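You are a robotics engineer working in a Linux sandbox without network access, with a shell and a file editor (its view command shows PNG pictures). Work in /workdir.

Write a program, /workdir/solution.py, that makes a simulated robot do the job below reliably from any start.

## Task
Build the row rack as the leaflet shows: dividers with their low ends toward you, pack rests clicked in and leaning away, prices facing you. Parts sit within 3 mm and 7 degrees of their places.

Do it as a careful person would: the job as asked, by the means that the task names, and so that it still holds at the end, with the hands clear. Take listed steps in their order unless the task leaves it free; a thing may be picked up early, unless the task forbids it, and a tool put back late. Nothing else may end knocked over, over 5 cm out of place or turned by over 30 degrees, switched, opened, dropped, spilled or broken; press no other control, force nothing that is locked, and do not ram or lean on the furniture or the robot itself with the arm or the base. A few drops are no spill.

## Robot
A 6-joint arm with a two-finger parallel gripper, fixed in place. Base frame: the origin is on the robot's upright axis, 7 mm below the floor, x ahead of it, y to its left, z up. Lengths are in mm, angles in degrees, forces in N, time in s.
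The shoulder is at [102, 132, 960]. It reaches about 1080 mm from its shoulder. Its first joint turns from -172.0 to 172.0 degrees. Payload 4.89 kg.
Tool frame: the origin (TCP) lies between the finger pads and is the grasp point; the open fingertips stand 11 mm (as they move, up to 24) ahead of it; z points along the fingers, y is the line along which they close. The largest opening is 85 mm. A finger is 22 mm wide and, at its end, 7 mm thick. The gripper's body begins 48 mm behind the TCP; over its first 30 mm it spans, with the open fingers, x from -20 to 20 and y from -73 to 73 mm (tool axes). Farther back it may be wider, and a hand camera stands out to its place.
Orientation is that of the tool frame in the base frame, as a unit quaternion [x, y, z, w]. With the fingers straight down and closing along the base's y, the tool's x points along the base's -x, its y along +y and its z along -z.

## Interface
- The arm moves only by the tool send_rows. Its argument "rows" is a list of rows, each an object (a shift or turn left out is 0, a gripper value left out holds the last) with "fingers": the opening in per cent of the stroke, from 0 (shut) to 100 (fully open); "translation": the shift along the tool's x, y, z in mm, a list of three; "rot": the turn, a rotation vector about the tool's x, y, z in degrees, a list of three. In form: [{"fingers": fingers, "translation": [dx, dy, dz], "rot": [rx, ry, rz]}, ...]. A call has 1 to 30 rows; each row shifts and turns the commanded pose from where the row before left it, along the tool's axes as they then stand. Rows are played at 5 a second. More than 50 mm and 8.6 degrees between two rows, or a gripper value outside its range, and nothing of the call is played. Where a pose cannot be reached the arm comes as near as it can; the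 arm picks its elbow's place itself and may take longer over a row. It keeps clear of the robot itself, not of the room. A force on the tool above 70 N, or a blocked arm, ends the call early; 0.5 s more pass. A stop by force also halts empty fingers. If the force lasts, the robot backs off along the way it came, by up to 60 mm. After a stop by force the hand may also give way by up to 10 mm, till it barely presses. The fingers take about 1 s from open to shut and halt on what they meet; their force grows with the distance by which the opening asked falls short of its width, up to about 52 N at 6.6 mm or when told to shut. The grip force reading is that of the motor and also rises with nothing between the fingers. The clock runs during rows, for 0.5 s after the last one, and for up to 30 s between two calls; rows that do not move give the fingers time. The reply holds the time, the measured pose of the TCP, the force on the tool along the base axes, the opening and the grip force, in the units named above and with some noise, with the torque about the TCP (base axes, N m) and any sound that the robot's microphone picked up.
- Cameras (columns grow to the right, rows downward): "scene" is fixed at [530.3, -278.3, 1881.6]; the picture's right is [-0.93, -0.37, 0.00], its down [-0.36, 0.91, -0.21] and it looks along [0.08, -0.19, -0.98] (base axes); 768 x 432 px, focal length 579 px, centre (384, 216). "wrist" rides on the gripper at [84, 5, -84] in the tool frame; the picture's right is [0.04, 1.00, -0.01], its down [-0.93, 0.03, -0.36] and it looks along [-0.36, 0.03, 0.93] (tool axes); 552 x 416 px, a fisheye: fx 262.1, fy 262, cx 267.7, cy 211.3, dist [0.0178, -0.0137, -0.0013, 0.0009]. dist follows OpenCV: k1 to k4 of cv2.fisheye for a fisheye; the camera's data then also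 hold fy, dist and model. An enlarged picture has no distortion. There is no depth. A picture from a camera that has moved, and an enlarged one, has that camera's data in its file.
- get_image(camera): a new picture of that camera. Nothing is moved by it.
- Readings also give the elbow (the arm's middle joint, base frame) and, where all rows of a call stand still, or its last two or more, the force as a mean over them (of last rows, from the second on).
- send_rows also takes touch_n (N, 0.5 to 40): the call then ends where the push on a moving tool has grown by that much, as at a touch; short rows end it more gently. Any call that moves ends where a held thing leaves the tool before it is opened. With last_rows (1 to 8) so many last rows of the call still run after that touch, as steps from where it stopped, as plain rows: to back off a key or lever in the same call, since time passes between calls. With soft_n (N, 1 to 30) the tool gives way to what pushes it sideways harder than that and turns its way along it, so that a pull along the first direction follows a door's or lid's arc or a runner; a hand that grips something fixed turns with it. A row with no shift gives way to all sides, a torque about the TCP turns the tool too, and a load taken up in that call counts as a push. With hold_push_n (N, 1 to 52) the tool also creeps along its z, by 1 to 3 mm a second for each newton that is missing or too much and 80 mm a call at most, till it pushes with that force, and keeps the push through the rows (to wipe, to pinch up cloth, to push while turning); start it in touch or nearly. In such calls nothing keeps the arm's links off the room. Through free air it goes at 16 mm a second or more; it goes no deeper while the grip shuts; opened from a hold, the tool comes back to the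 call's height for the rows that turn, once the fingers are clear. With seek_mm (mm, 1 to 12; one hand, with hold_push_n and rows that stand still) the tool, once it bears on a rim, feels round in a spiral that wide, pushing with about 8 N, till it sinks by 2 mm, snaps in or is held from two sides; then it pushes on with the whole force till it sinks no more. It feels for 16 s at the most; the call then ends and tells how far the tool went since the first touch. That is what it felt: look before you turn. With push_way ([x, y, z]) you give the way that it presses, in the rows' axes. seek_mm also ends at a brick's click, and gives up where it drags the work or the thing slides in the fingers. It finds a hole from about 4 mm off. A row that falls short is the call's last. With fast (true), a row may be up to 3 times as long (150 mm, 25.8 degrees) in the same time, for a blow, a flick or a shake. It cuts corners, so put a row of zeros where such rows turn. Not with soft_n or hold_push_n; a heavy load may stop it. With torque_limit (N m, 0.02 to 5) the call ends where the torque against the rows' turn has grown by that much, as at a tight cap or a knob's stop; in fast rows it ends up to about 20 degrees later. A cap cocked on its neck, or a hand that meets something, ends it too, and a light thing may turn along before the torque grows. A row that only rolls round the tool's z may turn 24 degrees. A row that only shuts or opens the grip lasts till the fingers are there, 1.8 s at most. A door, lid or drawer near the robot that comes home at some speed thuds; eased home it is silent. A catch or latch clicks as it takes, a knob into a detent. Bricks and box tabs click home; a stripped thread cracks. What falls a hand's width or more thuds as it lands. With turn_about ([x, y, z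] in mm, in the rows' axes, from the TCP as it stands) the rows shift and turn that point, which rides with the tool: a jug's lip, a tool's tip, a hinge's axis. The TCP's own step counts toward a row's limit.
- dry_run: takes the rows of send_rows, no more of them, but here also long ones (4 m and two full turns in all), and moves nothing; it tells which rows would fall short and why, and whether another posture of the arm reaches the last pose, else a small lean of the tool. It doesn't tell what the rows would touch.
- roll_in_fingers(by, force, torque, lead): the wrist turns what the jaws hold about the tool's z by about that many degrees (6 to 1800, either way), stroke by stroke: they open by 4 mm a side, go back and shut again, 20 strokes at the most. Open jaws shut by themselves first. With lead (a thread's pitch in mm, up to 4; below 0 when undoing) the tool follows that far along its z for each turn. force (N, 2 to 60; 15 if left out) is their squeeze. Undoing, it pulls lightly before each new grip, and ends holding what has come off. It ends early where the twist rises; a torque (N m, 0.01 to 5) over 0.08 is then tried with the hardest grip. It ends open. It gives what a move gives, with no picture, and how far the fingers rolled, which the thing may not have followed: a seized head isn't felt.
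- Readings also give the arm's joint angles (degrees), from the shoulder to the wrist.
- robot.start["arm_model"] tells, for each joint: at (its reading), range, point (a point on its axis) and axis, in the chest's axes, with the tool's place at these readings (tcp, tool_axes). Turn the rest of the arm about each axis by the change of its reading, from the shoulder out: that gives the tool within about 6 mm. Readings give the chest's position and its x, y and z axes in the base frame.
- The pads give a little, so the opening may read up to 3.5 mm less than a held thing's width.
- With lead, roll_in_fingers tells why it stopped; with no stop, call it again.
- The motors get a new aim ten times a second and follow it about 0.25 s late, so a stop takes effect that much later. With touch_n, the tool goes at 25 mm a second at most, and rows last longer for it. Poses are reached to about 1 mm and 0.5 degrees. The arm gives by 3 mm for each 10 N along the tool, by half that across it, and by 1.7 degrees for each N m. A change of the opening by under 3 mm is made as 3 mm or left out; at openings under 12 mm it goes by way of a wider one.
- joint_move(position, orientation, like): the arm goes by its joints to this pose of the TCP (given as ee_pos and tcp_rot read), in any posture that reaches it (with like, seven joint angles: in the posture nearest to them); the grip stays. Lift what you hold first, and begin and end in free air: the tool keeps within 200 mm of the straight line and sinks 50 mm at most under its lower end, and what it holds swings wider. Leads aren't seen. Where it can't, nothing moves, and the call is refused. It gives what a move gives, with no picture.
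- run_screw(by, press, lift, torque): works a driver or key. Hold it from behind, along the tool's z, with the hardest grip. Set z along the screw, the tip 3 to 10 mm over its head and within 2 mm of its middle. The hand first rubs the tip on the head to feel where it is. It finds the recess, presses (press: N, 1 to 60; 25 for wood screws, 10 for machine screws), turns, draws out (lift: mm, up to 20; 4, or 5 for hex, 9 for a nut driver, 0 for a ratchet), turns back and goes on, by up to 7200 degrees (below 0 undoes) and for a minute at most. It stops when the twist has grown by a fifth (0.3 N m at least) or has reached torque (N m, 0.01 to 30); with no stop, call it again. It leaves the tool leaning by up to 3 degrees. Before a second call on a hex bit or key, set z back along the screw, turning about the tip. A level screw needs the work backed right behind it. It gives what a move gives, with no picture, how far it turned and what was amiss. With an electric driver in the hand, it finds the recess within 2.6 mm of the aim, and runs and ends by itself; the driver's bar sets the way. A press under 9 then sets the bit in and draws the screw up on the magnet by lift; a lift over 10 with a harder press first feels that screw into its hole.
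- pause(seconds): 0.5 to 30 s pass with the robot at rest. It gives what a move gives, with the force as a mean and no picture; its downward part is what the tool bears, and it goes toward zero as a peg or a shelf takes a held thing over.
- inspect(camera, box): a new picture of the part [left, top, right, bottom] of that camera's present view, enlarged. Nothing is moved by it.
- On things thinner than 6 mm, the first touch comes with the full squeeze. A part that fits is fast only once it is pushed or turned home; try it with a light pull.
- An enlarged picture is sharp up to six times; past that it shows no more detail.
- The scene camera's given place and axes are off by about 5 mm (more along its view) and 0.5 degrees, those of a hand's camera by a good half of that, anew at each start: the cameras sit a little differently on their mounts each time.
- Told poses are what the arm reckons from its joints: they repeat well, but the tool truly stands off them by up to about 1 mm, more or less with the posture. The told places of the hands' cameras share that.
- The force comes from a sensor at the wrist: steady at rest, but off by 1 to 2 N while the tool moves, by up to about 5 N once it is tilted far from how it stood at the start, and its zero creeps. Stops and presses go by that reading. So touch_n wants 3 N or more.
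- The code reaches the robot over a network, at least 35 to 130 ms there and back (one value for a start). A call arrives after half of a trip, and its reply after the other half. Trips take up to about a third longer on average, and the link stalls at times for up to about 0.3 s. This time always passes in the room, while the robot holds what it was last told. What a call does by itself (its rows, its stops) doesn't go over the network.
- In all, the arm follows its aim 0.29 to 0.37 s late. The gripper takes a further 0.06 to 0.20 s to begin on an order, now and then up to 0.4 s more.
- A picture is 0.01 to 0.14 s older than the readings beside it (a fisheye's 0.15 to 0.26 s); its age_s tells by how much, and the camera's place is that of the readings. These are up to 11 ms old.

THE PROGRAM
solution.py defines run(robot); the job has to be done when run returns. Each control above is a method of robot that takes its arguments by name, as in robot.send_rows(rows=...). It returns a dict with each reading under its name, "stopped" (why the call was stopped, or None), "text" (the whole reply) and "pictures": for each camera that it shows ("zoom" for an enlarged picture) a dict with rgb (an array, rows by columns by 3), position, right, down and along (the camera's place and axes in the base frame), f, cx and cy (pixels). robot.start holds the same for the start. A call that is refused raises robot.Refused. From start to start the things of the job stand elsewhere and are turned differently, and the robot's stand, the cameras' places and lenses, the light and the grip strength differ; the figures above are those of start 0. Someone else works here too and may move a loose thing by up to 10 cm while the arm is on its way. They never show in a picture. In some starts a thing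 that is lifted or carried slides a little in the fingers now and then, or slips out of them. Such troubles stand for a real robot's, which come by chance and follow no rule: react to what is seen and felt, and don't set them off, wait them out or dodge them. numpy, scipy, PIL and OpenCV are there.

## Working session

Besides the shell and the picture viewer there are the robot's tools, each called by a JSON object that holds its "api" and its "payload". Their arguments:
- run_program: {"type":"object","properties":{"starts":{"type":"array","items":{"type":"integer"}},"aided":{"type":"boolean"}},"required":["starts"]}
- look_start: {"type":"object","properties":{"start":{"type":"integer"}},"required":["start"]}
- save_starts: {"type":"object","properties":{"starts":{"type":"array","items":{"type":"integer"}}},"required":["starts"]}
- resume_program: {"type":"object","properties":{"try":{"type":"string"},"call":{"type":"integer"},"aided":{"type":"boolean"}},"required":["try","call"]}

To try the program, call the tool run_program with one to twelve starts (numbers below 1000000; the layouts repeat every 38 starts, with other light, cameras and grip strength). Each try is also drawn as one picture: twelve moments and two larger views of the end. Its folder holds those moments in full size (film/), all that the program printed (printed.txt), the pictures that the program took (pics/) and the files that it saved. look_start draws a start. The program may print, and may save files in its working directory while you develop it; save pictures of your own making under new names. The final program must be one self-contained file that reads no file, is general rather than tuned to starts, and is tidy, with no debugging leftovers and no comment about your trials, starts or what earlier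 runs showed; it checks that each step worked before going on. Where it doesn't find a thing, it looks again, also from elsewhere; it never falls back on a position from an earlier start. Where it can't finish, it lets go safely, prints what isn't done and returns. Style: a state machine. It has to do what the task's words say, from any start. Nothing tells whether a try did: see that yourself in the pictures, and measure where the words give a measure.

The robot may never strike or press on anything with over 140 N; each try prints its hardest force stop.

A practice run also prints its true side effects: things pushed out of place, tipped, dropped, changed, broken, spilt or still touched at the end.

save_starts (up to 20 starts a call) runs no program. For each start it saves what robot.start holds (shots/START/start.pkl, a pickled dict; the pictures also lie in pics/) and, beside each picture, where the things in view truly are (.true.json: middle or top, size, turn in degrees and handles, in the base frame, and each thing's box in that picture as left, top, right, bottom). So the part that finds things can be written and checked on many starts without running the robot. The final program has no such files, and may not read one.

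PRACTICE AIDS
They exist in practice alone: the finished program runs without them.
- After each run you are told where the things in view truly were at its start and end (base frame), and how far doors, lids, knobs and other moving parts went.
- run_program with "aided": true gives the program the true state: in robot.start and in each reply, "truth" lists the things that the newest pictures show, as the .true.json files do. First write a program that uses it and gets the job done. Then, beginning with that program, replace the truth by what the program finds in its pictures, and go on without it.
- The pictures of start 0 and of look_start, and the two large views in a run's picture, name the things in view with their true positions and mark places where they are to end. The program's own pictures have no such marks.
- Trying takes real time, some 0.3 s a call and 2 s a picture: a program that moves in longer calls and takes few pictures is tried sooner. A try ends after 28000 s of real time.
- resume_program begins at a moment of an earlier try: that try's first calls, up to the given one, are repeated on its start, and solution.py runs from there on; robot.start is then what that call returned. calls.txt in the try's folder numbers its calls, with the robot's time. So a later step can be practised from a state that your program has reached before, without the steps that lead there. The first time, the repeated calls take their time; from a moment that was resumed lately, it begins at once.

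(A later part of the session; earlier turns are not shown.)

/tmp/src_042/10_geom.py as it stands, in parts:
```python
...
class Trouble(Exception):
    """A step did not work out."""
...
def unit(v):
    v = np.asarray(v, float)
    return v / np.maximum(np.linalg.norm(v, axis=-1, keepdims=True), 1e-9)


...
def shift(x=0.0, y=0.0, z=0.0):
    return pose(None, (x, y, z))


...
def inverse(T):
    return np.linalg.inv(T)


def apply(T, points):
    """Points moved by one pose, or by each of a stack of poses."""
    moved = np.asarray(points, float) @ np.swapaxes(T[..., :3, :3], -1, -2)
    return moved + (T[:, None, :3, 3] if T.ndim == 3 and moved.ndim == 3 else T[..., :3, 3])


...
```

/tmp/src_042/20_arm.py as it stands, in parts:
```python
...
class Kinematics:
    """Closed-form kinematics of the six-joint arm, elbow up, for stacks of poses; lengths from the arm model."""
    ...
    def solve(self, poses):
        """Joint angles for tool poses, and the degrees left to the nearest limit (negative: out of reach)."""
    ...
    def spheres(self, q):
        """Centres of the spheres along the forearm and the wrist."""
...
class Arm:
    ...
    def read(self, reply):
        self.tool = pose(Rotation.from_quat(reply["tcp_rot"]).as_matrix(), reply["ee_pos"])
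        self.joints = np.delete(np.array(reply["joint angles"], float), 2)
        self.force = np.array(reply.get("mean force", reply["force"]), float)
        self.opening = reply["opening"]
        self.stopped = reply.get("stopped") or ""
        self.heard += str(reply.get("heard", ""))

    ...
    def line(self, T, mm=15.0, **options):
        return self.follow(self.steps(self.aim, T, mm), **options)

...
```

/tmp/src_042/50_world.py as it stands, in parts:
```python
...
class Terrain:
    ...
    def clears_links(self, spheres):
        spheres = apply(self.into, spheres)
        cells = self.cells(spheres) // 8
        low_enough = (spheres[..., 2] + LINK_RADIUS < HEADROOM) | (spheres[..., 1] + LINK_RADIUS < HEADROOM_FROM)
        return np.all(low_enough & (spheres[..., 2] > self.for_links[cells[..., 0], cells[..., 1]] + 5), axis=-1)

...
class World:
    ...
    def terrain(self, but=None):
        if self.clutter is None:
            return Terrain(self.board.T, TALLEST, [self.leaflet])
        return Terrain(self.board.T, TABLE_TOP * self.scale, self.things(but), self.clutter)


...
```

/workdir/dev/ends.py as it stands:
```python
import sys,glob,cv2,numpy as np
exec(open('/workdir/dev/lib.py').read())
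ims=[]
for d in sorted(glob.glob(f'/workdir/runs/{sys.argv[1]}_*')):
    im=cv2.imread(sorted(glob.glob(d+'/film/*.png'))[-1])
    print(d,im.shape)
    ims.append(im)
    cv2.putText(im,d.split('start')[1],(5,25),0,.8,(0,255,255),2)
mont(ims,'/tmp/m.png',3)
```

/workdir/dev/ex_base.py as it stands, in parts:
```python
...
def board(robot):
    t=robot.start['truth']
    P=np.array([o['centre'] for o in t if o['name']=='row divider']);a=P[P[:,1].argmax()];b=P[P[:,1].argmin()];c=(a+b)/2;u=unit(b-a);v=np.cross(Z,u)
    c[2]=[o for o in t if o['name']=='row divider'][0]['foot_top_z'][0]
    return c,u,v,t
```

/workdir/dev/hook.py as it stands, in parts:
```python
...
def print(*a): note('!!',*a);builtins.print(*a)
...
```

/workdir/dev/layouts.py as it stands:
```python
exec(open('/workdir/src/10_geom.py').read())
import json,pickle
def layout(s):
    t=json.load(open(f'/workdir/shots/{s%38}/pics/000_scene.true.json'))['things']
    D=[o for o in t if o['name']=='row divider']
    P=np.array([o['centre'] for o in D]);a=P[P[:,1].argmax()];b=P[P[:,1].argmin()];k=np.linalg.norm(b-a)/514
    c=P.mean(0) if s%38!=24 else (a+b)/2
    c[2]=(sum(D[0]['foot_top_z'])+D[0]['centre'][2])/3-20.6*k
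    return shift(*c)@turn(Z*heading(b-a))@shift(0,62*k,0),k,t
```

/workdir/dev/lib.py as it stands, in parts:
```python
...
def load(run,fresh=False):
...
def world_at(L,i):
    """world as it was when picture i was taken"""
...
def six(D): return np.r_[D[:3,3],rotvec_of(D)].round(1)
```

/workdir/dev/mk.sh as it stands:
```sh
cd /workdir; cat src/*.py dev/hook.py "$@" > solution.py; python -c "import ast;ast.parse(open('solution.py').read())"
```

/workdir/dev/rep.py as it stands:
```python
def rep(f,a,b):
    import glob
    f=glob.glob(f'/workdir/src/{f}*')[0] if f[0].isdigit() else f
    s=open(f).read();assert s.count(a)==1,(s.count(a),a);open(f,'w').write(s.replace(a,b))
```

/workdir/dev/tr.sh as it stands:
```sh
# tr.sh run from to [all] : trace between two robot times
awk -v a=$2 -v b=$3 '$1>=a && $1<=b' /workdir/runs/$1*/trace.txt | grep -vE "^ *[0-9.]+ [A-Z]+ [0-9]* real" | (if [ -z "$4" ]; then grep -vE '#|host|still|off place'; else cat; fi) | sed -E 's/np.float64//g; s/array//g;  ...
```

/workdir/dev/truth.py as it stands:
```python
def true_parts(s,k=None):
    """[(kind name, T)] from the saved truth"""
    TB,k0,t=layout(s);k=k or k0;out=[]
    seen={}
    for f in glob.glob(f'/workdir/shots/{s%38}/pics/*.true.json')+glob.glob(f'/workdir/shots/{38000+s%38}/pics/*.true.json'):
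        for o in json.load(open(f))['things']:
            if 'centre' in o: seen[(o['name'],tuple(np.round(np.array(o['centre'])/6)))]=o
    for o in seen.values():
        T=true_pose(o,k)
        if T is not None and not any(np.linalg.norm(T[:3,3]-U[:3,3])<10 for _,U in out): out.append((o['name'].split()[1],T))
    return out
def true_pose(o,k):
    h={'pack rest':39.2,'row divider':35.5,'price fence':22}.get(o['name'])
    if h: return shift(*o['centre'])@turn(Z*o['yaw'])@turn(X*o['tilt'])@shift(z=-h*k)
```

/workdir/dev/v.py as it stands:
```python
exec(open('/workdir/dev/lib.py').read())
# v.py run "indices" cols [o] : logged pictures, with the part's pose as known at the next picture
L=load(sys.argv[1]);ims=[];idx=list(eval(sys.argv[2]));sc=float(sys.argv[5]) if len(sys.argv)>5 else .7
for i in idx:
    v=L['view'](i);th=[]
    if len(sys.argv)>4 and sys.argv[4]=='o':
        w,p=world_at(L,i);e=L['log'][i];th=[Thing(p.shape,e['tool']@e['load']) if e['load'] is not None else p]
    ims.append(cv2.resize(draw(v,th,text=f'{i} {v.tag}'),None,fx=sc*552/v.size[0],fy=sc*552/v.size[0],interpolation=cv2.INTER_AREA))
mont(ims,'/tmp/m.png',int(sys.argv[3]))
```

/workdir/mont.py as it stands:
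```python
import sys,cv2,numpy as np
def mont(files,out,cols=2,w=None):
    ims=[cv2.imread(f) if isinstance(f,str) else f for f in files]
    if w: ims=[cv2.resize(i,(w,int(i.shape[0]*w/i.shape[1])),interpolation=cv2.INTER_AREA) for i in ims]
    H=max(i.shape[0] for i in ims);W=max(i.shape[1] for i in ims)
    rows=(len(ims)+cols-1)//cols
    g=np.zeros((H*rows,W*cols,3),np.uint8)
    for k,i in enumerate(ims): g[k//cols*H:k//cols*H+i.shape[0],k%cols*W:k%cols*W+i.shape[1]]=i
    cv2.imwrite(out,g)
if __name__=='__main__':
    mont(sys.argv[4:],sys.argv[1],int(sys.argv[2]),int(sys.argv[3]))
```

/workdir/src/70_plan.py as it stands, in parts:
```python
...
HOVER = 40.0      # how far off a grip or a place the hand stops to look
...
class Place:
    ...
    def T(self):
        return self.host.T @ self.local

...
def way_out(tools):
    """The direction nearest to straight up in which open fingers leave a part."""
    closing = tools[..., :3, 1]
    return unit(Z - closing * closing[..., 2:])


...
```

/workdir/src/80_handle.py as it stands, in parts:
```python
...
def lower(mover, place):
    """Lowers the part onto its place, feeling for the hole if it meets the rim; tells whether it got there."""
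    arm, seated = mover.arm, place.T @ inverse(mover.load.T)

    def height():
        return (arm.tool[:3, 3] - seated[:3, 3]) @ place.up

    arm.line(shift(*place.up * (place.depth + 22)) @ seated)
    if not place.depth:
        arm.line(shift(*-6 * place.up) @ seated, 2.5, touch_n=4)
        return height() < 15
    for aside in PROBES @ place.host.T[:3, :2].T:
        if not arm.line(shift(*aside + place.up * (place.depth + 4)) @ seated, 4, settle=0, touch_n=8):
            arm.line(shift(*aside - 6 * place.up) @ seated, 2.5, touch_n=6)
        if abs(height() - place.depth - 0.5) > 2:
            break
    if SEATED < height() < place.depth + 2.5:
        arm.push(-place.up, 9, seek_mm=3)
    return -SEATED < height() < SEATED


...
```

```bash
cd /workdir && sh dev/tr.sh 042_start152034 150 900 | cut -c1-130 | head -90
```

```text
 175.9 match 0.92 [59, 60, 61] [-202.9 142.5 -0.5 106.9 5.1 3.5] 
 175.9 plan 0 grip 18 w 34 cost 1 tilt 2 -> stop [ 89. -244. -6.] tilt 0 4.8s
 189.6 took [-1.5 0. -0. 0. -0.1 0. ]
 194.8 load 0.85 63 in tool [-0.7 0.1 0.6 0. -0.3 0. ]
 199.1 lower True [ 1. 0.8 -0.5 -0.2 0. -0. ]
 211.0 match 0.90 [64, 65, 66] [ 88.5 -244.9 -5.7 83.2 -83.8 -58.9] 
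 211.0 plan 8 grip 33 w 34 cost 16 tilt 56 -> stop [ 238. -155. -15.] tilt 53 1.0s
 227.5 took [-0.1 0. 0.3 0. 0.1 0. ]
 236.1 load 0.92 69 in tool [-0.3 0. 0.5 -0. -0.1 0. ]
 243.9 lower True [ 0.2 1.4 1.4 -0.1 -0.2 -0. ]
 255.7 match 0.88 [70, 71, 72] [ 237.7 -157.1 -14.4 0. -0.1 179.6] 
 255.7 plan 0 grip 638 w 34 cost 0 tilt 0 -> home [-103. 19. -10.] tilt 0 0.5s
 269.8 took [-0. 0. 0.2 0. 0. 0. ]
 277.4 load 0.81 75 in tool [ 0.1 0. 0.3 -0. -1.7 -0. ]
 282.7 lower True [-0.4 0.1 3.7 0. 0.1 -0.2]
 291.0 click True
 302.6 match 0.93 [76, 77, 78] [-103.6 15.8 -9.7 -0.4 0.2 -0.1] 
 313.7 match 0.88 [79, 80, 81] [ 200.3 -233.1 -5.2 98.2 57.1 39.9] 
 313.7 plan 28 grip 194 w 34 cost 27 tilt 49 -> stop [103. 19. -10.] tilt 61 1.4s
 327.3 took [ 0.2 0. 0.4 0. -0.1 0. ]
 339.1 load 0.93 84 in tool [-3.6 0.2 0.1 0.1 -3. 0.1]
 344.4 load 0.90 85 in tool [-1.9 0. -1.4 -0. -3.3 0. ]
 344.4 load 0.55 85 in tool [ 0.4 -0. 4.3 143.7 0. -108.4]
 344.4 load 0.91 86 in tool [-4.1 0.1 -0.1 0. -3.2 0.1]
 355.6 lower False [-0.7 -0.5 17.1 -0.3 0.4 -0. ]
 357.4 !! PUT: the pack rest did not go in
 362.5 load 0.90 87 in tool [ 2.1 -0. -1.5 -0. -0.2 0. ]
 362.5 load 0.55 87 in tool [ 4.3 -0. 4.2 -146.8 -0.4 104.1]
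 362.5 load 0.89 88 in tool [ 0.2 0. -0.2 -0. -0. 0.1]
 368.4 load 0.94 90 in tool [ 0.5 -0.2 0.3 -0. 0.3 -0. ]
 374.6 lower False [-0.2 -0.3 17.3 -0.3 0.4 -0. ]
 376.4 !! PUT: the pack rest did not go in
 403.3 load 0.88 94 in tool [-1.1 0. 3. -0.1 -1.9 0. ]
 403.3 load 0.60 94 in tool [ 1.4 0. 8.7 148. 0.5 -102.3]
 403.3 load 0.91 95 in tool [-1.5 0. 0.9 -0.1 -1.9 0. ]
 413.6 load 0.94 97 in tool [-0. 0.1 -0.5 0.1 -0.5 0.1]
 419.1 lower False [-0.7 -0.6 26.3 -0.6 0.1 -0.1]
 420.9 !! PUT: the pack rest did not go in
 447.8 load 0.87 101 in tool [ 0.4 0. 2. -0.1 -0. 0. ]
 447.8 load 0.59 101 in tool [ 2.8 0. 7.7 149.7 0.4 -99.8]
 447.8 load 0.93 102 in tool [-0. 0. -0.4 -0. 0. 0. ]
 458.1 load 0.94 104 in tool [ 0.2 0.1 -0.3 0.1 -0.5 0.1]
 463.5 lower False [-0.3 -0.5 25.6 -0.3 0.2 -0.2]
 465.6 !! PUT: the pack rest did not go in
 493.0 load 0.87 108 in tool [ 0.6 0. 2.6 -0.1 -0. 0. ]
 493.0 load 0.60 108 in tool [ 2.9 0. 8.2 149.7 0.4 -99.8]
 493.0 load 0.92 109 in tool [ 0.1 0.1 0.2 -0. 0. 0. ]
 503.2 load 0.95 111 in tool [-0.1 -0.1 -1. 0. -0.7 0. ]
 508.7 lower False [-1.1 0. 25.1 -0.3 0.1 -0.2]
 510.6 !! PUT: the pack rest did not go in
 535.3 match 0.92 [112, 113, 114] [ 63.3 -241.6 -4.9 98.3 56.8 39.2] 
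 535.3 plan 13 grip 259 w 34 cost 17 tilt 57 -> stop [ 238. -155. -15.] tilt 53 0.9s
 551.8 took [-0.7 0. 0.2 0. -0.2 0. ]
 558.6 load 0.89 117 in tool [-1. -0. 0.4 0. -1.2 -0. ]
 579.5 lower True [-0.7 1.9 0.9 -0.1 -0.1 0.3]
 592.1 match 0.90 [118, 119, 120] [ 237.8 -156.8 -14.3 0.2 -0.5 179.3] 
 592.1 plan 0 grip 638 w 34 cost 0 tilt 0 -> home [ 0. 19. -10.] tilt 0 2.1s
 607.5 took [-0.3 0. 0.2 0. -0.2 0. ]
 615.7 load 0.91 123 in tool [-0.6 0.2 -0.2 -0.1 -0.6 0. ]
 621.1 lower True [-0. -0.2 1.7 -0. -0.1 0.1]
 631.3 click True
 643.3 match 0.89 [124, 125, 126] [ -0.3 16.4 -10. -0.2 0.1 -0.1] 
 654.1 match 0.91 [127, 128, 129] [283.1 2.2 3.9 11.9 142.8 100.5] 
 654.1 plan 0 grip 154 w 34 cost 5 tilt 1 -> stop [ 89. -244. -6.] tilt 0 3.0s
 674.0 took [ 0.3 0. -2.3 0. 0.2 0. ]
 680.0 load 0.77 131 in tool [ 0.2 0.2 0.4 0. -0.8 0.1]
 684.1 lower True [0.3 1.2 0.2 0.1 0. 0. ]
 695.5 match 0.88 [132, 133, 134] [ 87.4 -244.7 -5.7 83.5 -83.9 -59.3] 
 695.5 plan 8 grip 33 w 34 cost 16 tilt 56 -> stop [ 238. -155. -15.] tilt 53 1.8s
 712.3 took [-0.1 0. 0.1 0. 0. 0. ]
 720.8 load 0.92 137 in tool [-0.4 -0. 0.4 0. -0.2 0. ]
 726.5 lower True [ 0.1 1. 0.9 -0. 0.1 0. ]
 738.4 match 0.91 [138, 139, 140] [ 237.5 -156.6 -14.2 -0.3 0.1 -179.6] 
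 738.4 plan 0 grip 638 w 34 cost 0 tilt 0 -> home [103. 19. -10.] tilt 0 0.3s
 752.0 took [-0.5 0. -0.5 0. 0. 0. ]
 760.5 load 0.91 143 in tool [-0.6 0.4 0.3 -0.1 -0.6 0.1]
 765.9 lower True [ 0.1 0.3 2.3 -0. 0.1 -0.3]
 772.9 click True
 785.3 match 0.89 [144, 145, 146] [102.5 17.8 -10.3 -0. 0.1 -0.5] 
 797.4 match 0.97 [147, 148, 149] [-262.5 -66.2 -13.9 -0.1 0.2 -90.2] 
 797.4 plan 2 grip 15 w 4 cost 0 tilt 0 -> home [-154. 3. -10.] tilt 0 1.0s
 810.3 took [1.7 0. 0.2 0. 0.1 0. ]
 829.3 lower True [ 1.8 -0.2 4.1 0.3 -0.2 -0. ]
 842.2 match 0.88 [152, 153, 154] [-155.2 1.3 -10.3 1.7 1.6 89.7] 
 855.7 match 0.95 [155, 156, 157] [-213.5 -66.3 -14.2 -0.4 -0.3 89.8] 
 855.7 plan 0 grip 15 w 4 cost 0 tilt 0 -> home [-51. 3. -10.] tilt 0 1.8s
 868.8 took [0.2 0. 0.1 0. 0. 0. ]
 878.6 lower True [ 0.4 -0.2 0.1 -0.2 0.1 -0. ]
 891.8 match 0.81 [160, 161, 162] [-51.6 1.7 -9.6 -3. -2.9 89.8] 
```

```bash
cd /workdir && sh dev/tr.sh 042_start152034 345 421 a | cut -c1-130 | grep -v load | head -40; python - <<'E'
exec(open('/workdir/dev/lib.py').read())
L=load('042_start152034')
for i in (84,90,97,104):
    w,p=world_at(L,i);e=L['log'][i];B=inverse(w.board.T);T=B@e['tool'];print(i,T[:3,3],'z',T[:3,2],'y',T[:3,1],'x',T[:3,0],'load',six(T@e['load']),e['joints'])
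print([six(B@q.T) for q in w.parts if q.T is not None]);print(len(w.clutter))
E
python dev/v.py 042_start152034 "83,89,96,103" 2; ls runs/042_start152034/film
```

```text
 351.0 #278 3 [ 1.1 0.1 32.3] F [-1.6 1.1 1.2] o 34.7 
 352.6 #279 5 {'touch_n': 8} [ 1.3 0.5 14.4] F [-1.8 1.2 1. ] o 34.7 
 355.6 #280 11 {'touch_n': 6} [ 0.5 0.3 16.9] F [-2. 1. 0.8] o 34.7 st 8: the arm was blocked (for 
 355.6 lower False [-0.7 -0.5 17.1 -0.3 0.4 -0. ]
 357.4 #281 6 [ 0.4 0.2 57.2] F [-1.8 0.9 1. ] o 34.7 
 357.4 !! PUT: the pack rest did not go in
 368.4 host True [89] [0.93 0.93 0.54] [-0.1 -0.1 0. 0. 0. 0.1]
 370.1 #290 3 [-0.3 0.5 31.9] F [-1.6 1. 1. ] o 34.7 
 371.7 #291 5 {'touch_n': 8} [-0.1 -0.2 13.9] F [-1.6 1.5 1.5] o 34.7 
 374.6 #292 11 {'touch_n': 6} [-0. 0.1 17.1] F [-2.1 1.7 0.5] o 34.7 st 8: the arm was blocked (for 
 374.6 lower False [-0.2 -0.3 17.3 -0.3 0.4 -0. ]
 376.4 #293 6 [-0.2 -0. 57.1] F [-2.1 1.2 1.1] o 34.7 
 376.4 !! PUT: the pack rest did not go in
 388.2 host True [91, 92, 93] [0.84 0.84 0.68] [-1.1 -3.2 -0. -0. 0. -0. ]
 388.2 host True [91, 92, 93] [0.86 0.86 0.52] [-0.2 -0. -0. 0. -0. -0.1]
 413.6 host True [96] [0.92 0.92 0.63] [ 0.5 0.4 0. 0. -0. 0. ]
 415.2 #312 3 [ 0.6 -0.1 32.7] F [-1.9 1.1 1. ] o 34.7 
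 416.9 #313 5 {'touch_n': 8} [ 0.6 -0.3 15. ] F [-1.8 1.1 1.5] o 34.7 
 419.1 #314 11 {'touch_n': 6} [ 0.6 0.4 26. ] F [-1.6 1.1 0.1] o 34.7 st 5: the arm was blocked (for 
 419.1 lower False [-0.7 -0.6 26.3 -0.6 0.1 -0.1]
 420.9 #315 6 [ 0.3 0.2 66.5] F [-2.2 1.2 1. ] o 34.7 
 420.9 !! PUT: the pack rest did not go in
84 [102.77 -13.47  55.93] z [ 0.    0.88 -0.48] y [ 1. -0. -0.] x [0.01 0.48 0.88] load [102.8  14.2  24.9   0.3  -0.2 179.8] [-64.   48.2 122.5 229.1  65.7 166.1]
90 [102.21 -10.66  57.33] z [ 0.    0.9  -0.43] y [1.   0.   0.01] x [-0.    0.43  0.9 ] load [102.6  16.6  24.3  -0.2   0.3 179.9] [-64.1  50.1 121.7 233.4  64.9 166.9]
97 [102.76  -9.22  59.55] z [-0.    0.92 -0.4 ] y [ 1.  0. -0.] x [-0.    0.4   0.92] load [102.9  19.4  25.8   0.3  -0.  180. ] [-64.5  51.3 121.7 236.5  63.9 167.7]
104 [102.94  -9.35  58.56] z [-0.    0.92 -0.4 ] y [1. 0. 0.] x [-0.    0.4   0.92] load [103.2  18.8  24.9   0.    0.2 179.9] [-64.4  51.3 121.6 236.4  64.  167.6]
[array([-102.4,   18.9,  -10. ,   -0.1,    0. ,    0.1]), array([284.5,   4.9,   2. ,  11.6, 142.1, 102.4]), array([-261.5,  -63.8,  -14.3,   -0.1,   -0.8,  -89.8]), array([-212.5,  -63.8,  -13.7,   -0.5,   -0.6,   89.6]), array([214.6, -62.9, -13.6,  -0.5,  -0.7,  90.1]), array([263.3, -62.5, -13.5,   0.8,  -0.7, -89.6]), array([   0.3, -145.6,  -14.8,    0.3,   -0. ,   -0.1]), array([-121. , -145. ,  -14. ,    1.2,   -0.2,    0.1]), array([ 121.7, -145.9,  -14.8,    0.1,    0.2,    0. ])]
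5028
00_0s.png
01_38s.png
02_78s.png
03_118s.png
04_199s.png
05_283s.png
06_399s.png
07_559s.png
08_766s.png
09_897s.png
10_1049s.png
11_1168s.png
```

View /tmp/m.png

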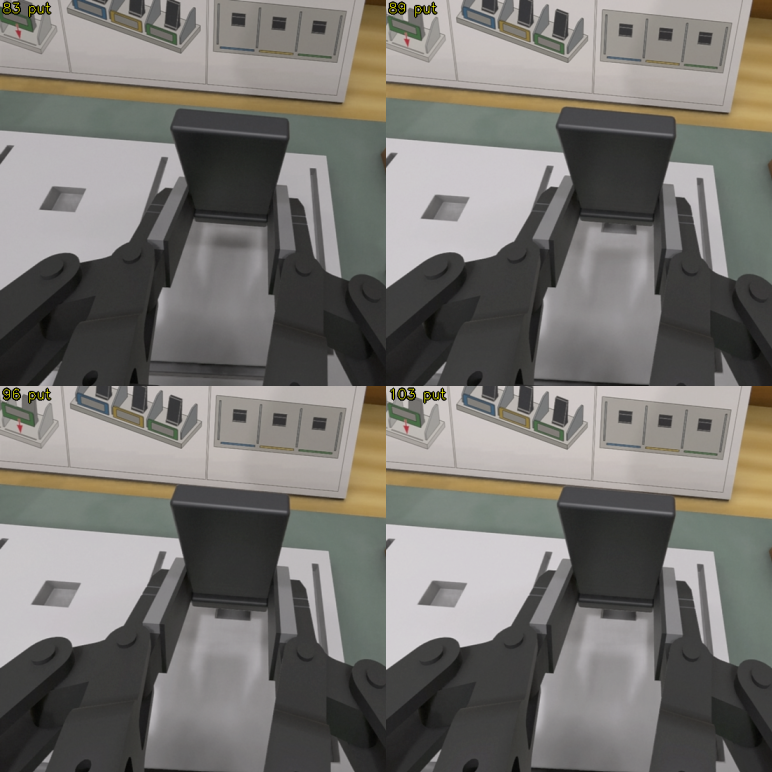

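```bash
cd /workdir && cat src/20_arm.py; grep -c "arm was blocked" runs/0[34]*/trace.txt | grep -v ":0"; grep -n "blocked" runs/042_start152034/calls.txt | head -3; python - <<'E'
exec(open('/workdir/dev/lib.py').read())
L=load('042_start152034');k=L['arm'].kinematics
for i,dz in ((84,-35+0),(97,-35+8)):
    w,p=world_at(L,i);e=L['log'][i];B=inverse(w.board.T);q=k.solve((shift(z=dz)@e['tool'])[None])[0];print(apply(B,k.spheres(q)[0]).round())
print(L['start']['arm_model'])
E
```

```text
# --------------------------------------------------------------------------- the arm and the hand

STROKE = 85.0                 # largest opening of the fingers
PAD = 22.0                    # width of a finger
CLEARANCE = 12.0              # how much wider than a part the fingers are opened
ROW_MM, ROW_DEG = 40.0, 7.5   # longest step of one row
LINK_RADIUS = 62.0            # spheres of this size wrap the forearm and the wrist
STAND = (92, 215, -174)       # the front top corner of the robot's stand, from its first joint
GIVE = (0.2, 0.2, 0.45)       # how far the arm gives along the tool's axes, in mm for each newton
STILL = {"translation": [0, 0, 0]}


class Kinematics:
    """Closed-form kinematics of the six-joint arm, elbow up, for stacks of poses; lengths from the arm model."""

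    def __init__(self, start):
        model = start["arm_model"]
        points = np.delete(np.array(model["point"], float), 2, axis=0) + start["chest position"]
        axes = unit(np.delete(np.array(model["axis"], float), 2, axis=0))
        tcp = np.array(model["tcp"]) + start["chest position"]
        self.origin = points[0]
        self.upper, self.fore = (np.linalg.norm(np.cross(points[i + 1] - points[i], axes[1])) for i in (1, 2))
        self.side = (points[4] - self.origin) @ axes[1]
        self.link = abs((tcp - points[4]) @ axes[4])
        self.tool = (tcp - points[4]) @ axes[5]
        self.low, self.high = np.delete(np.array(model["range"], float), 2, axis=0).T + [[2.5], [-2.5]]
        self.low[::2], self.high[::2] = (-102, 14, 18), (102, 157, 162)   # facing ahead, neither stretched nor folded

    @staticmethod
    def _axes(q1, pitch):
        out = np.cos(q1)[:, None] * X + np.sin(q1)[:, None] * Y
        return out, np.cross(Z, out), out * np.cos(pitch)[:, None] - Z * np.sin(pitch)[:, None]

    def _links(self, q):
        q1, q2, q3, q4 = np.radians(q[:, :4]).T
        out, across, link = self._axes(q1, q2 + q3 - q4)
        elbow = self.origin + self.upper * (out * np.sin(q2)[:, None] + Z * np.cos(q2)[:, None])
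        wrist = elbow + self.fore * (out * np.sin(q2 + q3)[:, None] + Z * np.cos(q2 + q3)[:, None])
        return elbow, wrist, across, link

    def forward(self, q):
        _, wrist, across, link = self._links(q)
        q5, q6 = np.radians(q[:, 4:]).T[..., None]
        z = across * np.cos(q5) - np.cross(link, across) * np.sin(q5)
        x = -link * np.cos(q6) - np.cross(z, link) * np.sin(q6)
        tcp = wrist + self.side * across + self.link * link + self.tool * z
        return np.array([frame(*row) for row in zip(x, z, tcp)])

    def solve(self, poses):
        """Joint angles for tool poses, and the degrees left to the nearest limit (negative: out of reach)."""
        x, y, z, tcp = np.moveaxis(poses[:, :3], 2, 0)
        centre = tcp - self.tool * z - self.origin
        radius = np.maximum(np.hypot(centre[:, 0], centre[:, 1]), self.side)
        q1 = np.arctan2(centre[:, 1], centre[:, 0]) - np.arcsin(self.side / radius)
        pitch = np.arctan2(-z[:, 0] * np.cos(q1) - z[:, 1] * np.sin(q1), -z[:, 2])
        out, across, link = self._axes(q1, pitch)
        wrist = centre - self.link * link - self.side * across
        far, up = dot(wrist, out), wrist[:, 2]
        bend = np.clip((far ** 2 + up ** 2 - self.upper ** 2 - self.fore ** 2) / (2 * self.upper * self.fore), -1, 1)
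        q3 = np.arccos(bend)
        q2 = np.arctan2(far, up) - np.arctan2(self.fore * np.sin(q3), self.upper + self.fore * bend)
        q5, q6 = np.arccos(np.clip(dot(z, across), -1, 1)), np.arctan2(dot(y, link), -dot(x, link))
        q = np.degrees(np.column_stack([q1, q2, q3, q2 + q3 - pitch, q5, q6]))
        off_stand = [np.linalg.norm(np.maximum(np.column_stack([p[:, 0], np.abs(p[:, 1]), p[:, 2]]) - STAND, 0), axis=1)
                     for p in (wrist, centre, tcp - self.origin)]
        off_forearm = np.maximum(225 - q[:, 3], 138 - q[:, 4])
        off_wrist = 144 + 20 * np.sin(q6 - np.radians(53)) ** 2 - q[:, 4]
        off_body = np.minimum(np.min(off_stand, axis=0) - 88, far - 160) / 3
        return q, np.min([*(q - self.low).T, *(self.high - q).T, off_forearm, off_wrist, off_body], axis=0)

    def spheres(self, q):
        """Centres of the spheres along the forearm and the wrist."""
        elbow, wrist, across, link = self._links(q)
        centres = [elbow + t * (wrist - elbow) for t in np.linspace(0, 1, 7)]
        centres += [wrist + 0.5 * self.side * across]
        centres += [wrist + self.side * across + t * self.link * link for t in (0, 0.5, 1)]
        return np.stack(centres, axis=1)


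def tip_ahead(opening):
    """How far the fingertips stand ahead of the TCP."""
    return np.sqrt(57.15 ** 2 - (opening / 2 - 5.3) ** 2) - 32.6


class Hand:
    """The gripper's outline in the tool frame, with the fingers anywhere between two openings."""

    def __init__(self, camera, narrow, wide):
        def fingers(profile):
            return [[(s * x, side * (opening / 2 + y), tip_ahead(opening) - back)
                     for opening in (narrow, wide) for x, y, back in profile for s in (-1, 1)] for side in (-1, 1)]

        pads = fingers([(11, 0, 0), (11, 7, 0), (11, 0, 38), (11, 7, 38)])
        backs = fingers([(7.5, 7, 5), (7.5, 13, 11), (7.5, 7, 50), (7.5, 31, 45), (7.5, 33, 52)])
        links = fingers([(19.5, 0, 41), (19.5, 5, 37), (19.5, 13, 38), (13.5, 32, 45), (19.5, 0, 52)])
        links = [np.vstack([link, grid((-19.5, 19.5), (side * 8, side * 68), [-85])])
                 for link, side in zip(links, (-1, 1))]
        ring = np.radians(np.arange(0, 360, 22.5))
        body = [[(r * np.cos(a), r * np.sin(a), z) for a in ring for r, z in ((43, -80), (43, -190), (46, -290))],
                np.vstack([block(0, 0, 60, 50, [-48]), block(0, 0, 86, 70, [-56, -80])]),
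                grid((-55, -30), (-14, 14), (-115, -74)),
                grid((30, camera[0] + 24), (camera[1] - 17, camera[1] + 17), (camera[2] - 30, camera[2] + 9))]
        self.shape = Shape(pads + backs + links + body, spacing=50)
        near, far = Shape(pads + backs, spacing=4), Shape(links + body, spacing=14)
        self.finger_points, self.body_points = (np.vstack([s.points, s.corners]) for s in (near, far))


class Arm:
    """Sends the tool along poses and keeps the newest readings."""

    def __init__(self, robot):
        self.robot = robot
        self.kinematics = Kinematics(robot.start)
        self.heard = ""
        self.read(robot.start)
        self.aim, self.doubt = self.tool, 0.0   # the commanded pose, and how little it is to be trusted
        self.bad_poses = []                     # where the hand has failed to take or to put a part
        self.camera = inverse(self.tool) @ camera_pose(robot.start["pictures"]["wrist"])
        self._hand = functools.lru_cache(None)(functools.partial(Hand, self.camera[:3, 3]))

    def hand(self, narrow, wide=None):
        return self._hand(round(narrow), round(narrow if wide is None else wide))

    def read(self, reply):
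        self.tool = pose(Rotation.from_quat(reply["tcp_rot"]).as_matrix(), reply["ee_pos"])
        self.joints = np.delete(np.array(reply["joint angles"], float), 2)
        self.force = np.array(reply.get("mean force", reply["force"]), float)
        self.opening = reply["opening"]
        self.stopped = reply.get("stopped") or ""
        self.heard += str(reply.get("heard", ""))

    def send(self, rows, **options):
        try:
            reply = self.robot.send_rows(rows=rows, **options)
        except self.robot.Refused as refusal:
            raise Trouble(f"a move was refused ({refusal})") from refusal
        self.read(reply)
        if self.stopped or "hold_push_n" in options or "out of reach" in reply["text"]:
            self.aim, self.doubt = self.tool, 1.0
        if "left the tool" in self.stopped:
            raise Dropped("the part slipped out of the fingers")
        if "out of reach" in reply["text"] and "hold_push_n" not in options:
            raise Trouble("the arm fell short of its aim")
        if self.stopped and not options:
            raise Trouble(f"the arm was {self.stopped}")

    def rows(self, poses):
        steps = [inverse(before) @ after for before, after in zip([self.aim, *poses], poses)]
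        return [{"translation": step[:3, 3].tolist(), "rot": rotvec_of(step).tolist()} for step in steps]

    def can_follow(self, poses):
        return "fall short" not in self.robot.dry_run(rows=self.rows(poses[::-1 - len(poses) // 30][::-1]))["text"]

    def follow(self, poses, opening=None, settle=2, **options):
        """Passes through the poses, one row each, and tells whether a touch ended the move."""
        rows = self.rows(poses)
        if opening is not None:
            rows[0]["fingers"] = 100 * min(opening / STROKE, 1.0)
        rows += [STILL] * settle
        for i in range(0, len(rows), 30):
            self.send(rows[i:i + 30], **options)
            if self.stopped:
                return True
            self.aim = poses[:i + 30][-1]
        return False

    @staticmethod
    def steps(start, end, mm=ROW_MM):
        distance, angle = gap(start, end)
        count = int(max(distance / mm, angle / ROW_DEG)) + 1
        return [blend(start, end, (i + 1) / count) for i in range(count)]

    def line(self, T, mm=15.0, **options):
        return self.follow(self.steps(self.aim, T, mm), **options)

    def nudge(self, offset, mm=15.0, **options):
        return self.line(shift(*offset) @ self.aim, mm, **options)

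    def push(self, way, newtons, **options):
        self.send([STILL] * 5, hold_push_n=newtons, push_way=(way @ self.tool[:3, :3]).tolist(), **options)

    def ease(self, free):
        """Backs off till the force is about the one read in free air."""
        for _ in range(4):
            if np.linalg.norm(self.force - free) > 2.5:
                self.nudge(self.tool[:3, :3] @ (GIVE * ((self.force - free) @ self.tool[:3, :3])))

    def settle_aim(self):
        """In free air the tool stands where it is commanded, so its readings correct a doubtful aim."""
        self.aim = blend(self.aim, self.tool, self.doubt)
        self.doubt /= 1 + self.doubt

    def grip(self, opening):
        self.send([{"fingers": 100 * min(opening / STROKE, 1.0)}])
runs/030_start38030/trace.txt:1
runs/033_start76007/trace.txt:9
runs/042_start152034/trace.txt:5
[[ 178. -369.  441.]
 [ 181. -363.  376.]
 [ 184. -358.  311.]
 [ 187. -352.  246.]
 [ 190. -346.  181.]
 [ 193. -341.  116.]
 [ 196. -335.   51.]
 [ 137. -304.   51.]
 [  78. -272.   51.]
 [  90. -249.   94.]
 [ 102. -226.  136.]]
[[ 186. -360.  430.]
 [ 188. -356.  365.]
 [ 190. -351.  300.]
 [ 193. -347.  235.]
 [ 195. -343.  170.]
 [ 198. -338.  105.]
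 [ 200. -334.   40.]
 [ 141. -302.   40.]
 [  82. -270.   40.]
 [  93. -251.   84.]
 [ 103. -231.  129.]]
{'at': [-91.78, 0.28, 0.0, 102.26, 102.53, 90.0, -91.8], 'range': [[-170.0, 170.0], [-95.0, 112.0], [0.0, 0.0], [2.0, 164.0], [-66.0, 273.0], [-170.0, 170.0], [-175.0, 175.0]], 'point': [[60.0, 0.0, 0.0], [197.9, -4.3, 0.0], [197.9, -4.3, 0.0], [66.9, -2.3, 425.0], [55.0, -384.7, 339.9], [182.0, -388.7, 339.9], [178.8, -488.6, 239.9]], 'axis': [[0.0, 0.0, 1.0], [0.9995, -0.0311, 0.0], [0.0, 0.0, 0.0], [0.9995, -0.0311, 0.0], [-0.9995, 0.0311, 0.0], [0.0311, 0.9995, 0.0001], [-0.0001, 0.0002, -1.0]], 'slides': [False, False, False, False, False, False, False], 'tcp': [178.8, -488.6, 97.8], 'tool_axes': [[-1.0, -0.0003, 0.0001], [-0.0003, 1.0, 0.0002], [-0.0001, 0.0002, -1.0]]}
```

View /workdir/runs/042_start152034/film/06_399s.png

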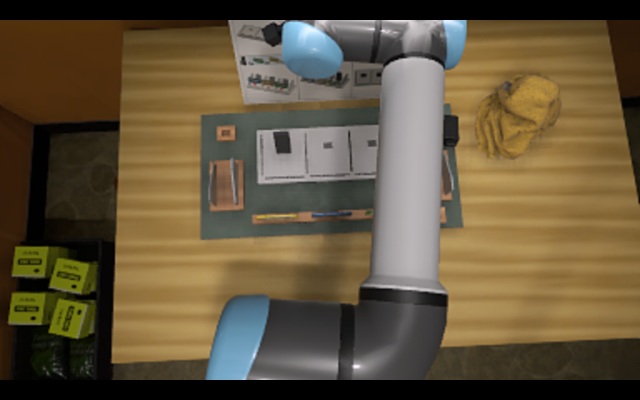

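```bash
cd /workdir && grep -h "arm was blocked" runs/030_start38030/trace.txt runs/033_start76007/trace.txt | cut -c1-140| head -5; cat > dev/t_low.py <<'E'
exec(open('/workdir/dev/lib.py').read())
out=[]
for d in sorted(glob.glob('/workdir/runs/0[34]*/log.pkl')):
    try: L=pickle.load(open(d,'rb'));k=Kinematics(L['start'])
    except Exception as e: continue
    last=None
    for i,e in enumerate(L['log']):
        if e['tag'] in('put','take') and last!=e['tag']:
            B=inverse(e['world'][1]);T=shift(*(-35*Z if e['tag']=='put' else -HOVER*way_out(e['tool'])))@e['tool'];q=k.solve(T[None])[0];s=apply(B,k.spheres(q)[0])
            out.append((s[:,2].min().round(),d.split('/')[-2],i,e['tag'],s[-3].round(),'link z %.2f'%unit(s[-1]-s[-3])[2],q[0].round()))
        last=e['tag']
out.sort(key=lambda o:o[0]);print(len(out))
for o in out[:28]: print(*o)
E
python dev/t_low.py
```

```text
 148.0      #113 5 {'hold_push_n': 9, 'seek_mm': 3} [-0.4 -0.3  5.1] F [1.1 2.6 0.3] o 35.6 stopped in row 5: the arm was blocked (for 
1320.9      #810 9   F [-0.9 -0.6 -2.5] o 16.0 stopped in row 8: the arm was blocked (for 
1320.9 !! TAKE: the arm was stopped in row 8: the arm was blocked (forearm on something outside); the commanded pose is now the measured one
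1333.5      #821 17   F [-1.6 -0.1 -1.6] o 15.6 stopped in row 9: the arm was blocked; the 
1333.5 !! TAKE: the arm was stopped in row 9: the arm was blocked; the commanded pose is now the measured one
3064
31.0 042_start152034 103 put [  82. -270.   31.] link z 0.89 [-64.  57. 120. 240.  64. 168.]
32.0 042_start152034 96 put [  82. -270.   32.] link z 0.90 [-64.  57. 120. 240.  64. 168.]
32.0 042_start152034 110 put [  82. -270.   32.] link z 0.89 [-64.  57. 120. 240.  64. 168.]
39.0 042_start152034 89 put [  79. -271.   39.] link z 0.88 [-64.  56. 120. 237.  65. 167.]
40.0 030_start38030 39 put [ -88. -274.   41.] link z 0.92 [  22.   58.  106.  232.  112. -171.]
40.0 033_start76009 348 take [-242. -403.   40.] link z 0.93 [ -16.   69.   70.  209.  130. -166.]
45.0 042_start152019 199 take [-224. -453.   45.] link z 0.91 [ 30.  55. 131. 252. 116.  11.]
48.0 039_start114008 63 put [ -85. -270.   48.] link z 0.87 [  20.   57.  109.  226.  106. -171.]
49.0 033_start76003 132 put [ -91. -267.   49.] link z 0.87 [ -32.   59.  101.  220.  105. -171.]
50.0 038_start114036 63 put [ -91. -268.   50.] link z 0.87 [ -35.   60.   97.  217.  104. -172.]
51.0 033_start76016 174 take [-194. -395.   51.] link z 0.91 [-24.  56. 109. 231. 106.   7.]
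51.0 038_start114001 126 put [ -86. -268.   51.] link z 0.87 [  13.   55.  112.  227.  107. -170.]
51.0 042_start152034 83 put [  78. -272.   51.] link z 0.85 [-64.  54. 121. 233.  66. 166.]
52.0 030_start38026 39 put [ 194. -436.   52.] link z 0.81 [-78.  53. 122. 229.  55. 157.]
52.0 030_start38026 75 put [ 194. -435.   52.] link z 0.81 [-78.  53. 122. 229.  55. 157.]
53.0 039_start114012 63 put [ 196. -438.   53.] link z 0.78 [-82.  54. 123. 228.  49. 152.]
53.0 040_start114026 63 put [ 195. -436.   53.] link z 0.81 [-78.  53. 122. 229.  54. 157.]
56.0 033_start76007 78 take [ 271. -365.   56.] link z 0.75 [-80.  53. 128. 230.  57. 157.]
56.0 040_start114031 399 put [520. -60. 156.] link z -1.00 [-38.  57.  78.  44.  42.  -1.]
56.0 042_start152009 187 take [ 210. -399.   56.] link z 0.91 [-66.  53. 121. 240.  83.  -3.]
57.0 030_start38036 92 take [ -44. -488.   57.] link z 0.75 [ -34.   53.  135.  236.  125. -150.]
57.0 038_start114009 549 take [ 211. -400.   57.] link z 0.89 [-66.  53. 121. 237.  83.  -3.]
58.0 040_start114029 99 take [  45. -317.   58.] link z 0.76 [ -62.   54.  128.  231.  125. -134.]
59.0 030_start38029 73 take [  46. -319.   59.] link z 0.76 [ -62.   54.  129.  232.  125. -132.]
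59.0 037_start76009 255 put [479. -64. 159.] link z -1.00 [-83.  69.  50.  27.  24.  -1.]
59.0 037_start76020 323 take [ 197. -399.   59.] link z 0.90 [-63.  55. 117. 237.  72. -10.]
59.0 037_start76037 69 take [ -46. -496.   59.] link z 0.74 [ -27.   53.  134.  234.  124. -152.]
59.0 037_start76037 123 take [ -46. -496.   59.] link z 0.74 [ -27.   53.  134.  234.  125. -152.]
```

```bash
cd /workdir && sed -n 55,146p src/70_plan.py
```

```text
    spots = sorted(grid(range(-150, 251, 100), (-240, -300), [TABLE_TOP]).tolist(), key=lambda at: abs(at[0] - 100))
    on_table = [(at, kind.lying) for at in spots] + [(at, [np.eye(4)]) for at in spots if kind.name == "pack rest"]
    return groups + [[Place(board, at, turn(Z * yaw) @ stance, 0) for yaw in range(0, 360, 30) for stance in stances]
                     for at, stances in on_table]


def way_out(tools):
    """The direction nearest to straight up in which open fingers leave a part."""
    closing = tools[..., :3, 1]
    return unit(Z - closing * closing[..., 2:])


def leaned(angle):
    """Leans the hand toward one of its fingers, about their tips."""
    return shift(z=17 - 0.3 * abs(angle)) @ turn(X * angle) @ shift(z=-17)


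def grip_costs(arm, terrain, kind, T, wanted, lean=0):
    """How awkward each of the wanted grips is on a part at pose T; infinite where the hand can't get there."""
    costs = np.full(len(kind.grips), np.inf)
    tools = T @ kind.grips @ leaned(lean)
    wanted = wanted & (tools[:, 2, 2] < 0.05) & (np.abs(tools[:, 2, 1]) < np.where(kind.by_edges, 0.14, 0.8))
    for width in np.unique(kind.widths[wanted]):
        chosen = np.flatnonzero(wanted & (kind.widths == width))
        hand, cost = arm.hand(width, width + CLEARANCE), np.zeros(len(costs))
        for distance in (0, HOVER / 2, HOVER + 20):
            poses = tools[chosen]
            poses[:, :3, 3] += distance * way_out(poses)
            q, spare = arm.kinematics.solve(poses)
            good = (spare > 0) & terrain.clears_links(arm.kinematics.spheres(q))
            chosen, poses, spare = chosen[good], poses[good], spare[good]
            room = terrain.room(poses, hand)
            own = arm.hand(width + CLEARANCE).shape.distance(apply(inverse(poses) @ T, kind.probes))
            cost[chosen] = np.maximum(cost[chosen], 50 * ramp(room, 9, 0) ** 2 + 30 * ramp(spare, 6, 0))
            chosen = chosen[(room >= 0) & (own.min(axis=1, initial=9) > 1)]
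        costs[chosen] = cost[chosen] + 0.15 * angle_between(tools[chosen, :3, 2], -Z)
    costs += 600 * np.abs(tools[:, 2, 1]) * kind.by_edges
    for off in (inverse(bad) @ tools for bad in arm.bad_poses):
        costs += 40 * ramp(np.linalg.norm(off[:, :3, 3], axis=1) + 0.5 * angle_between(off[:, :3, 2], Z), 30, 0)
    return costs


def vacant(terrain, shape, place):
    """Whether nothing but its host is where a part would be at a place."""
    points = apply(place.T, shape.points)
    proud = apply(place.local, shape.points)[:, 2]
    proud = proud - proud.min() - place.depth
    return terrain.above(points[proud > -0.5], 2 if place.depth else len(MARGINS) - 1).min() > -2.5


def free_homes(arm, world, terrain, part):
    """A part's empty homes, the nearest first; but the socket that most grips reach is kept for the last pack rest."""
    kind = part.kind
    others = [apply(other.T, other.kind.bulk) for other in world.things(part) if other in world.parts]
    homes = [home for home in part.homes
             if all(kind.shape.distance(apply(inverse(home.T), points)).min() > 1 for points in others)]
    if kind.name == "pack rest":
        return sorted(homes, key=lambda home: np.isfinite(grip_costs(arm, terrain, kind, home.T, True)).sum())
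    return sorted(homes, key=lambda home: gap(home.T, arm.tool if part.T is None else part.T)[0])


def ways_home(arm, world, part, takes):
    """For each grip, what its cheapest way home costs and where that leads first; takes tells which grips matter."""
    kind, terrain = part.kind, world.terrain(but=part)
    onward, targets = np.full(len(takes), np.inf), np.full(len(takes), None)
    for stage, group in enumerate([free_homes(arm, world, terrain, part), *stopovers(world, kind)]):
        if np.min(takes + onward) < (min(stage, 3) + 0.3) * 1.3 * HOP_COST:
            break
        known = onward.copy()
        for rank, place in enumerate(group):
            if stage == 0 or vacant(terrain, kind.shape, place):
                wanted = np.isfinite(takes) | np.isfinite(known) | (place.depth > 0)
                here = grip_costs(arm, terrain, kind, place.T, wanted)
                here = here + kind.costs + (HOP_COST + np.min(here + known) if stage else 20 * rank)
                targets[here < onward], onward = place, np.minimum(here, onward)
    return onward, targets


def plan_hop(arm, world, part):
    """How awkward it is to take a part, with which tool pose and grip, and where to; no place if there is no way."""
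    kind, terrain = part.kind, world.terrain(but=part)
    by_faces = kind.widths < 2 * PLATE
    takes = np.array([grip_costs(arm, terrain, kind, part.T, by_faces | (lean == 0), lean) + 8 * abs(lean)
                      for lean in LEANS])
    if np.isinf(takes).all():
        return Hop()
    onward, targets = ways_home(arm, world, part, takes.min(axis=0))
    lean, grip = np.unravel_index(np.argmin(takes + onward), takes.shape)
    if np.isinf(takes[lean, grip] + onward[grip]):
        return Hop()
    return Hop(takes[lean, grip], part.T @ kind.grips[grip] @ leaned(LEANS[lean]), grip, targets[grip])
```

```bash
cd /workdir && python - <<'E'
exec(open('dev/rep.py').read())
rep('20','for t in np.linspace(0, 1, 7)]','for t in np.linspace(0, 1.04, 7)]')
rep('20','for t in (0, 0.5, 1)]','for t in (-0.15, 0.4, 1)]')
rep('80','''    arm.line(shift(*place.up * (place.depth + 22)) @ seated)
    if not place.depth:''','''    if not mover.world.terrain().clears_links(arm.kinematics.spheres(arm.kinematics.solve(seated[None])[0]) + 5 * Z)[0]:
        raise Trouble("there is no room for the arm at the place")
    arm.line(shift(*place.up * (place.depth + 22)) @ seated)
    if not place.depth:''')
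E
awk 'length>120{print FILENAME": "FNR}' src/*.py; grep -n "spheres" src/*.py | cut -c1-140; sh dev/mk.sh && python dev/smoke.py 030_start38027:187 | uniq -c; python dev/ends.py 042
```

```text
src/20_arm.py:9:LINK_RADIUS = 62.0            # spheres of this size wrap the forearm and the wrist
src/20_arm.py:73:    def spheres(self, q):
src/20_arm.py:74:        """Centres of the spheres along the forearm and the wrist."""
src/30_vision.py:31:        self.spheres = arm.kinematics.spheres(arm.joints[None])[0]
src/30_vision.py:61:        along = unit(points - eye) @ (self.spheres - eye).T
src/30_vision.py:62:        beside = dot(self.spheres - eye, self.spheres - eye) - along ** 2
src/50_world.py:62:    def clears_links(self, spheres):
src/50_world.py:63:        spheres = apply(self.into, spheres)
src/50_world.py:64:        cells = self.cells(spheres) // 8
src/50_world.py:65:        low_enough = (spheres[..., 2] + LINK_RADIUS < HEADROOM) | (spheres[..., 1] + LINK_RADIUS < HEADROOM_FROM)
src/50_world.py:66:        return np.all(low_enough & (spheres[..., 2] > self.for_links[cells[..., 0], cells[..., 1]] + 5), axis=-1)
src/50_world.py:161:        return clear & (spare > least_spare) & terrain.clears_links(self.kinematics.spheres(q))
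src/50_world.py:203:        links = self.kinematics.spheres(q)[:, :, None] - camera[:3, 3]
src/60_survey.py:54:    tool, view.in_front, view.spheres = view.in_front[0].T, [], np.zeros((0, 3))
src/70_plan.py:84:            good = (spare > 0) & terrain.clears_links(arm.kinematics.spheres(q))
src/80_handle.py:71:    links = np.linalg.norm(np.cross(arm.kinematics.spheres(q) - eye, sight[:, None]), axis=2).min(axis=1)
src/80_handle.py:109:    if not mover.world.terrain().clears_links(arm.kinematics.spheres(arm.kinematics.solve(seated[None])[0]) + 5 * Z)[0]
src/85_room.py:20:    good, hand = (spare > 1) & terrain.clears_links(arm.kinematics.spheres(q)), arm.hand(DRAG_OPENING)
      1 PUT: there is no room for the arm at the place
      1 The rack is built.
/workdir/runs/042_start152001 (400, 640, 3)
/workdir/runs/042_start152002 (400, 640, 3)
/workdir/runs/042_start152004 (400, 640, 3)
/workdir/runs/042_start152005 (400, 640, 3)
/workdir/runs/042_start152009 (400, 640, 3)
/workdir/runs/042_start152011 (400, 640, 3)
/workdir/runs/042_start152018 (400, 640, 3)
/workdir/runs/042_start152019 (400, 640, 3)
/workdir/runs/042_start152021 (400, 640, 3)
/workdir/runs/042_start152030 (400, 640, 3)
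/workdir/runs/042_start152031 (400, 640, 3)
/workdir/runs/042_start152034 (400, 640, 3)
```

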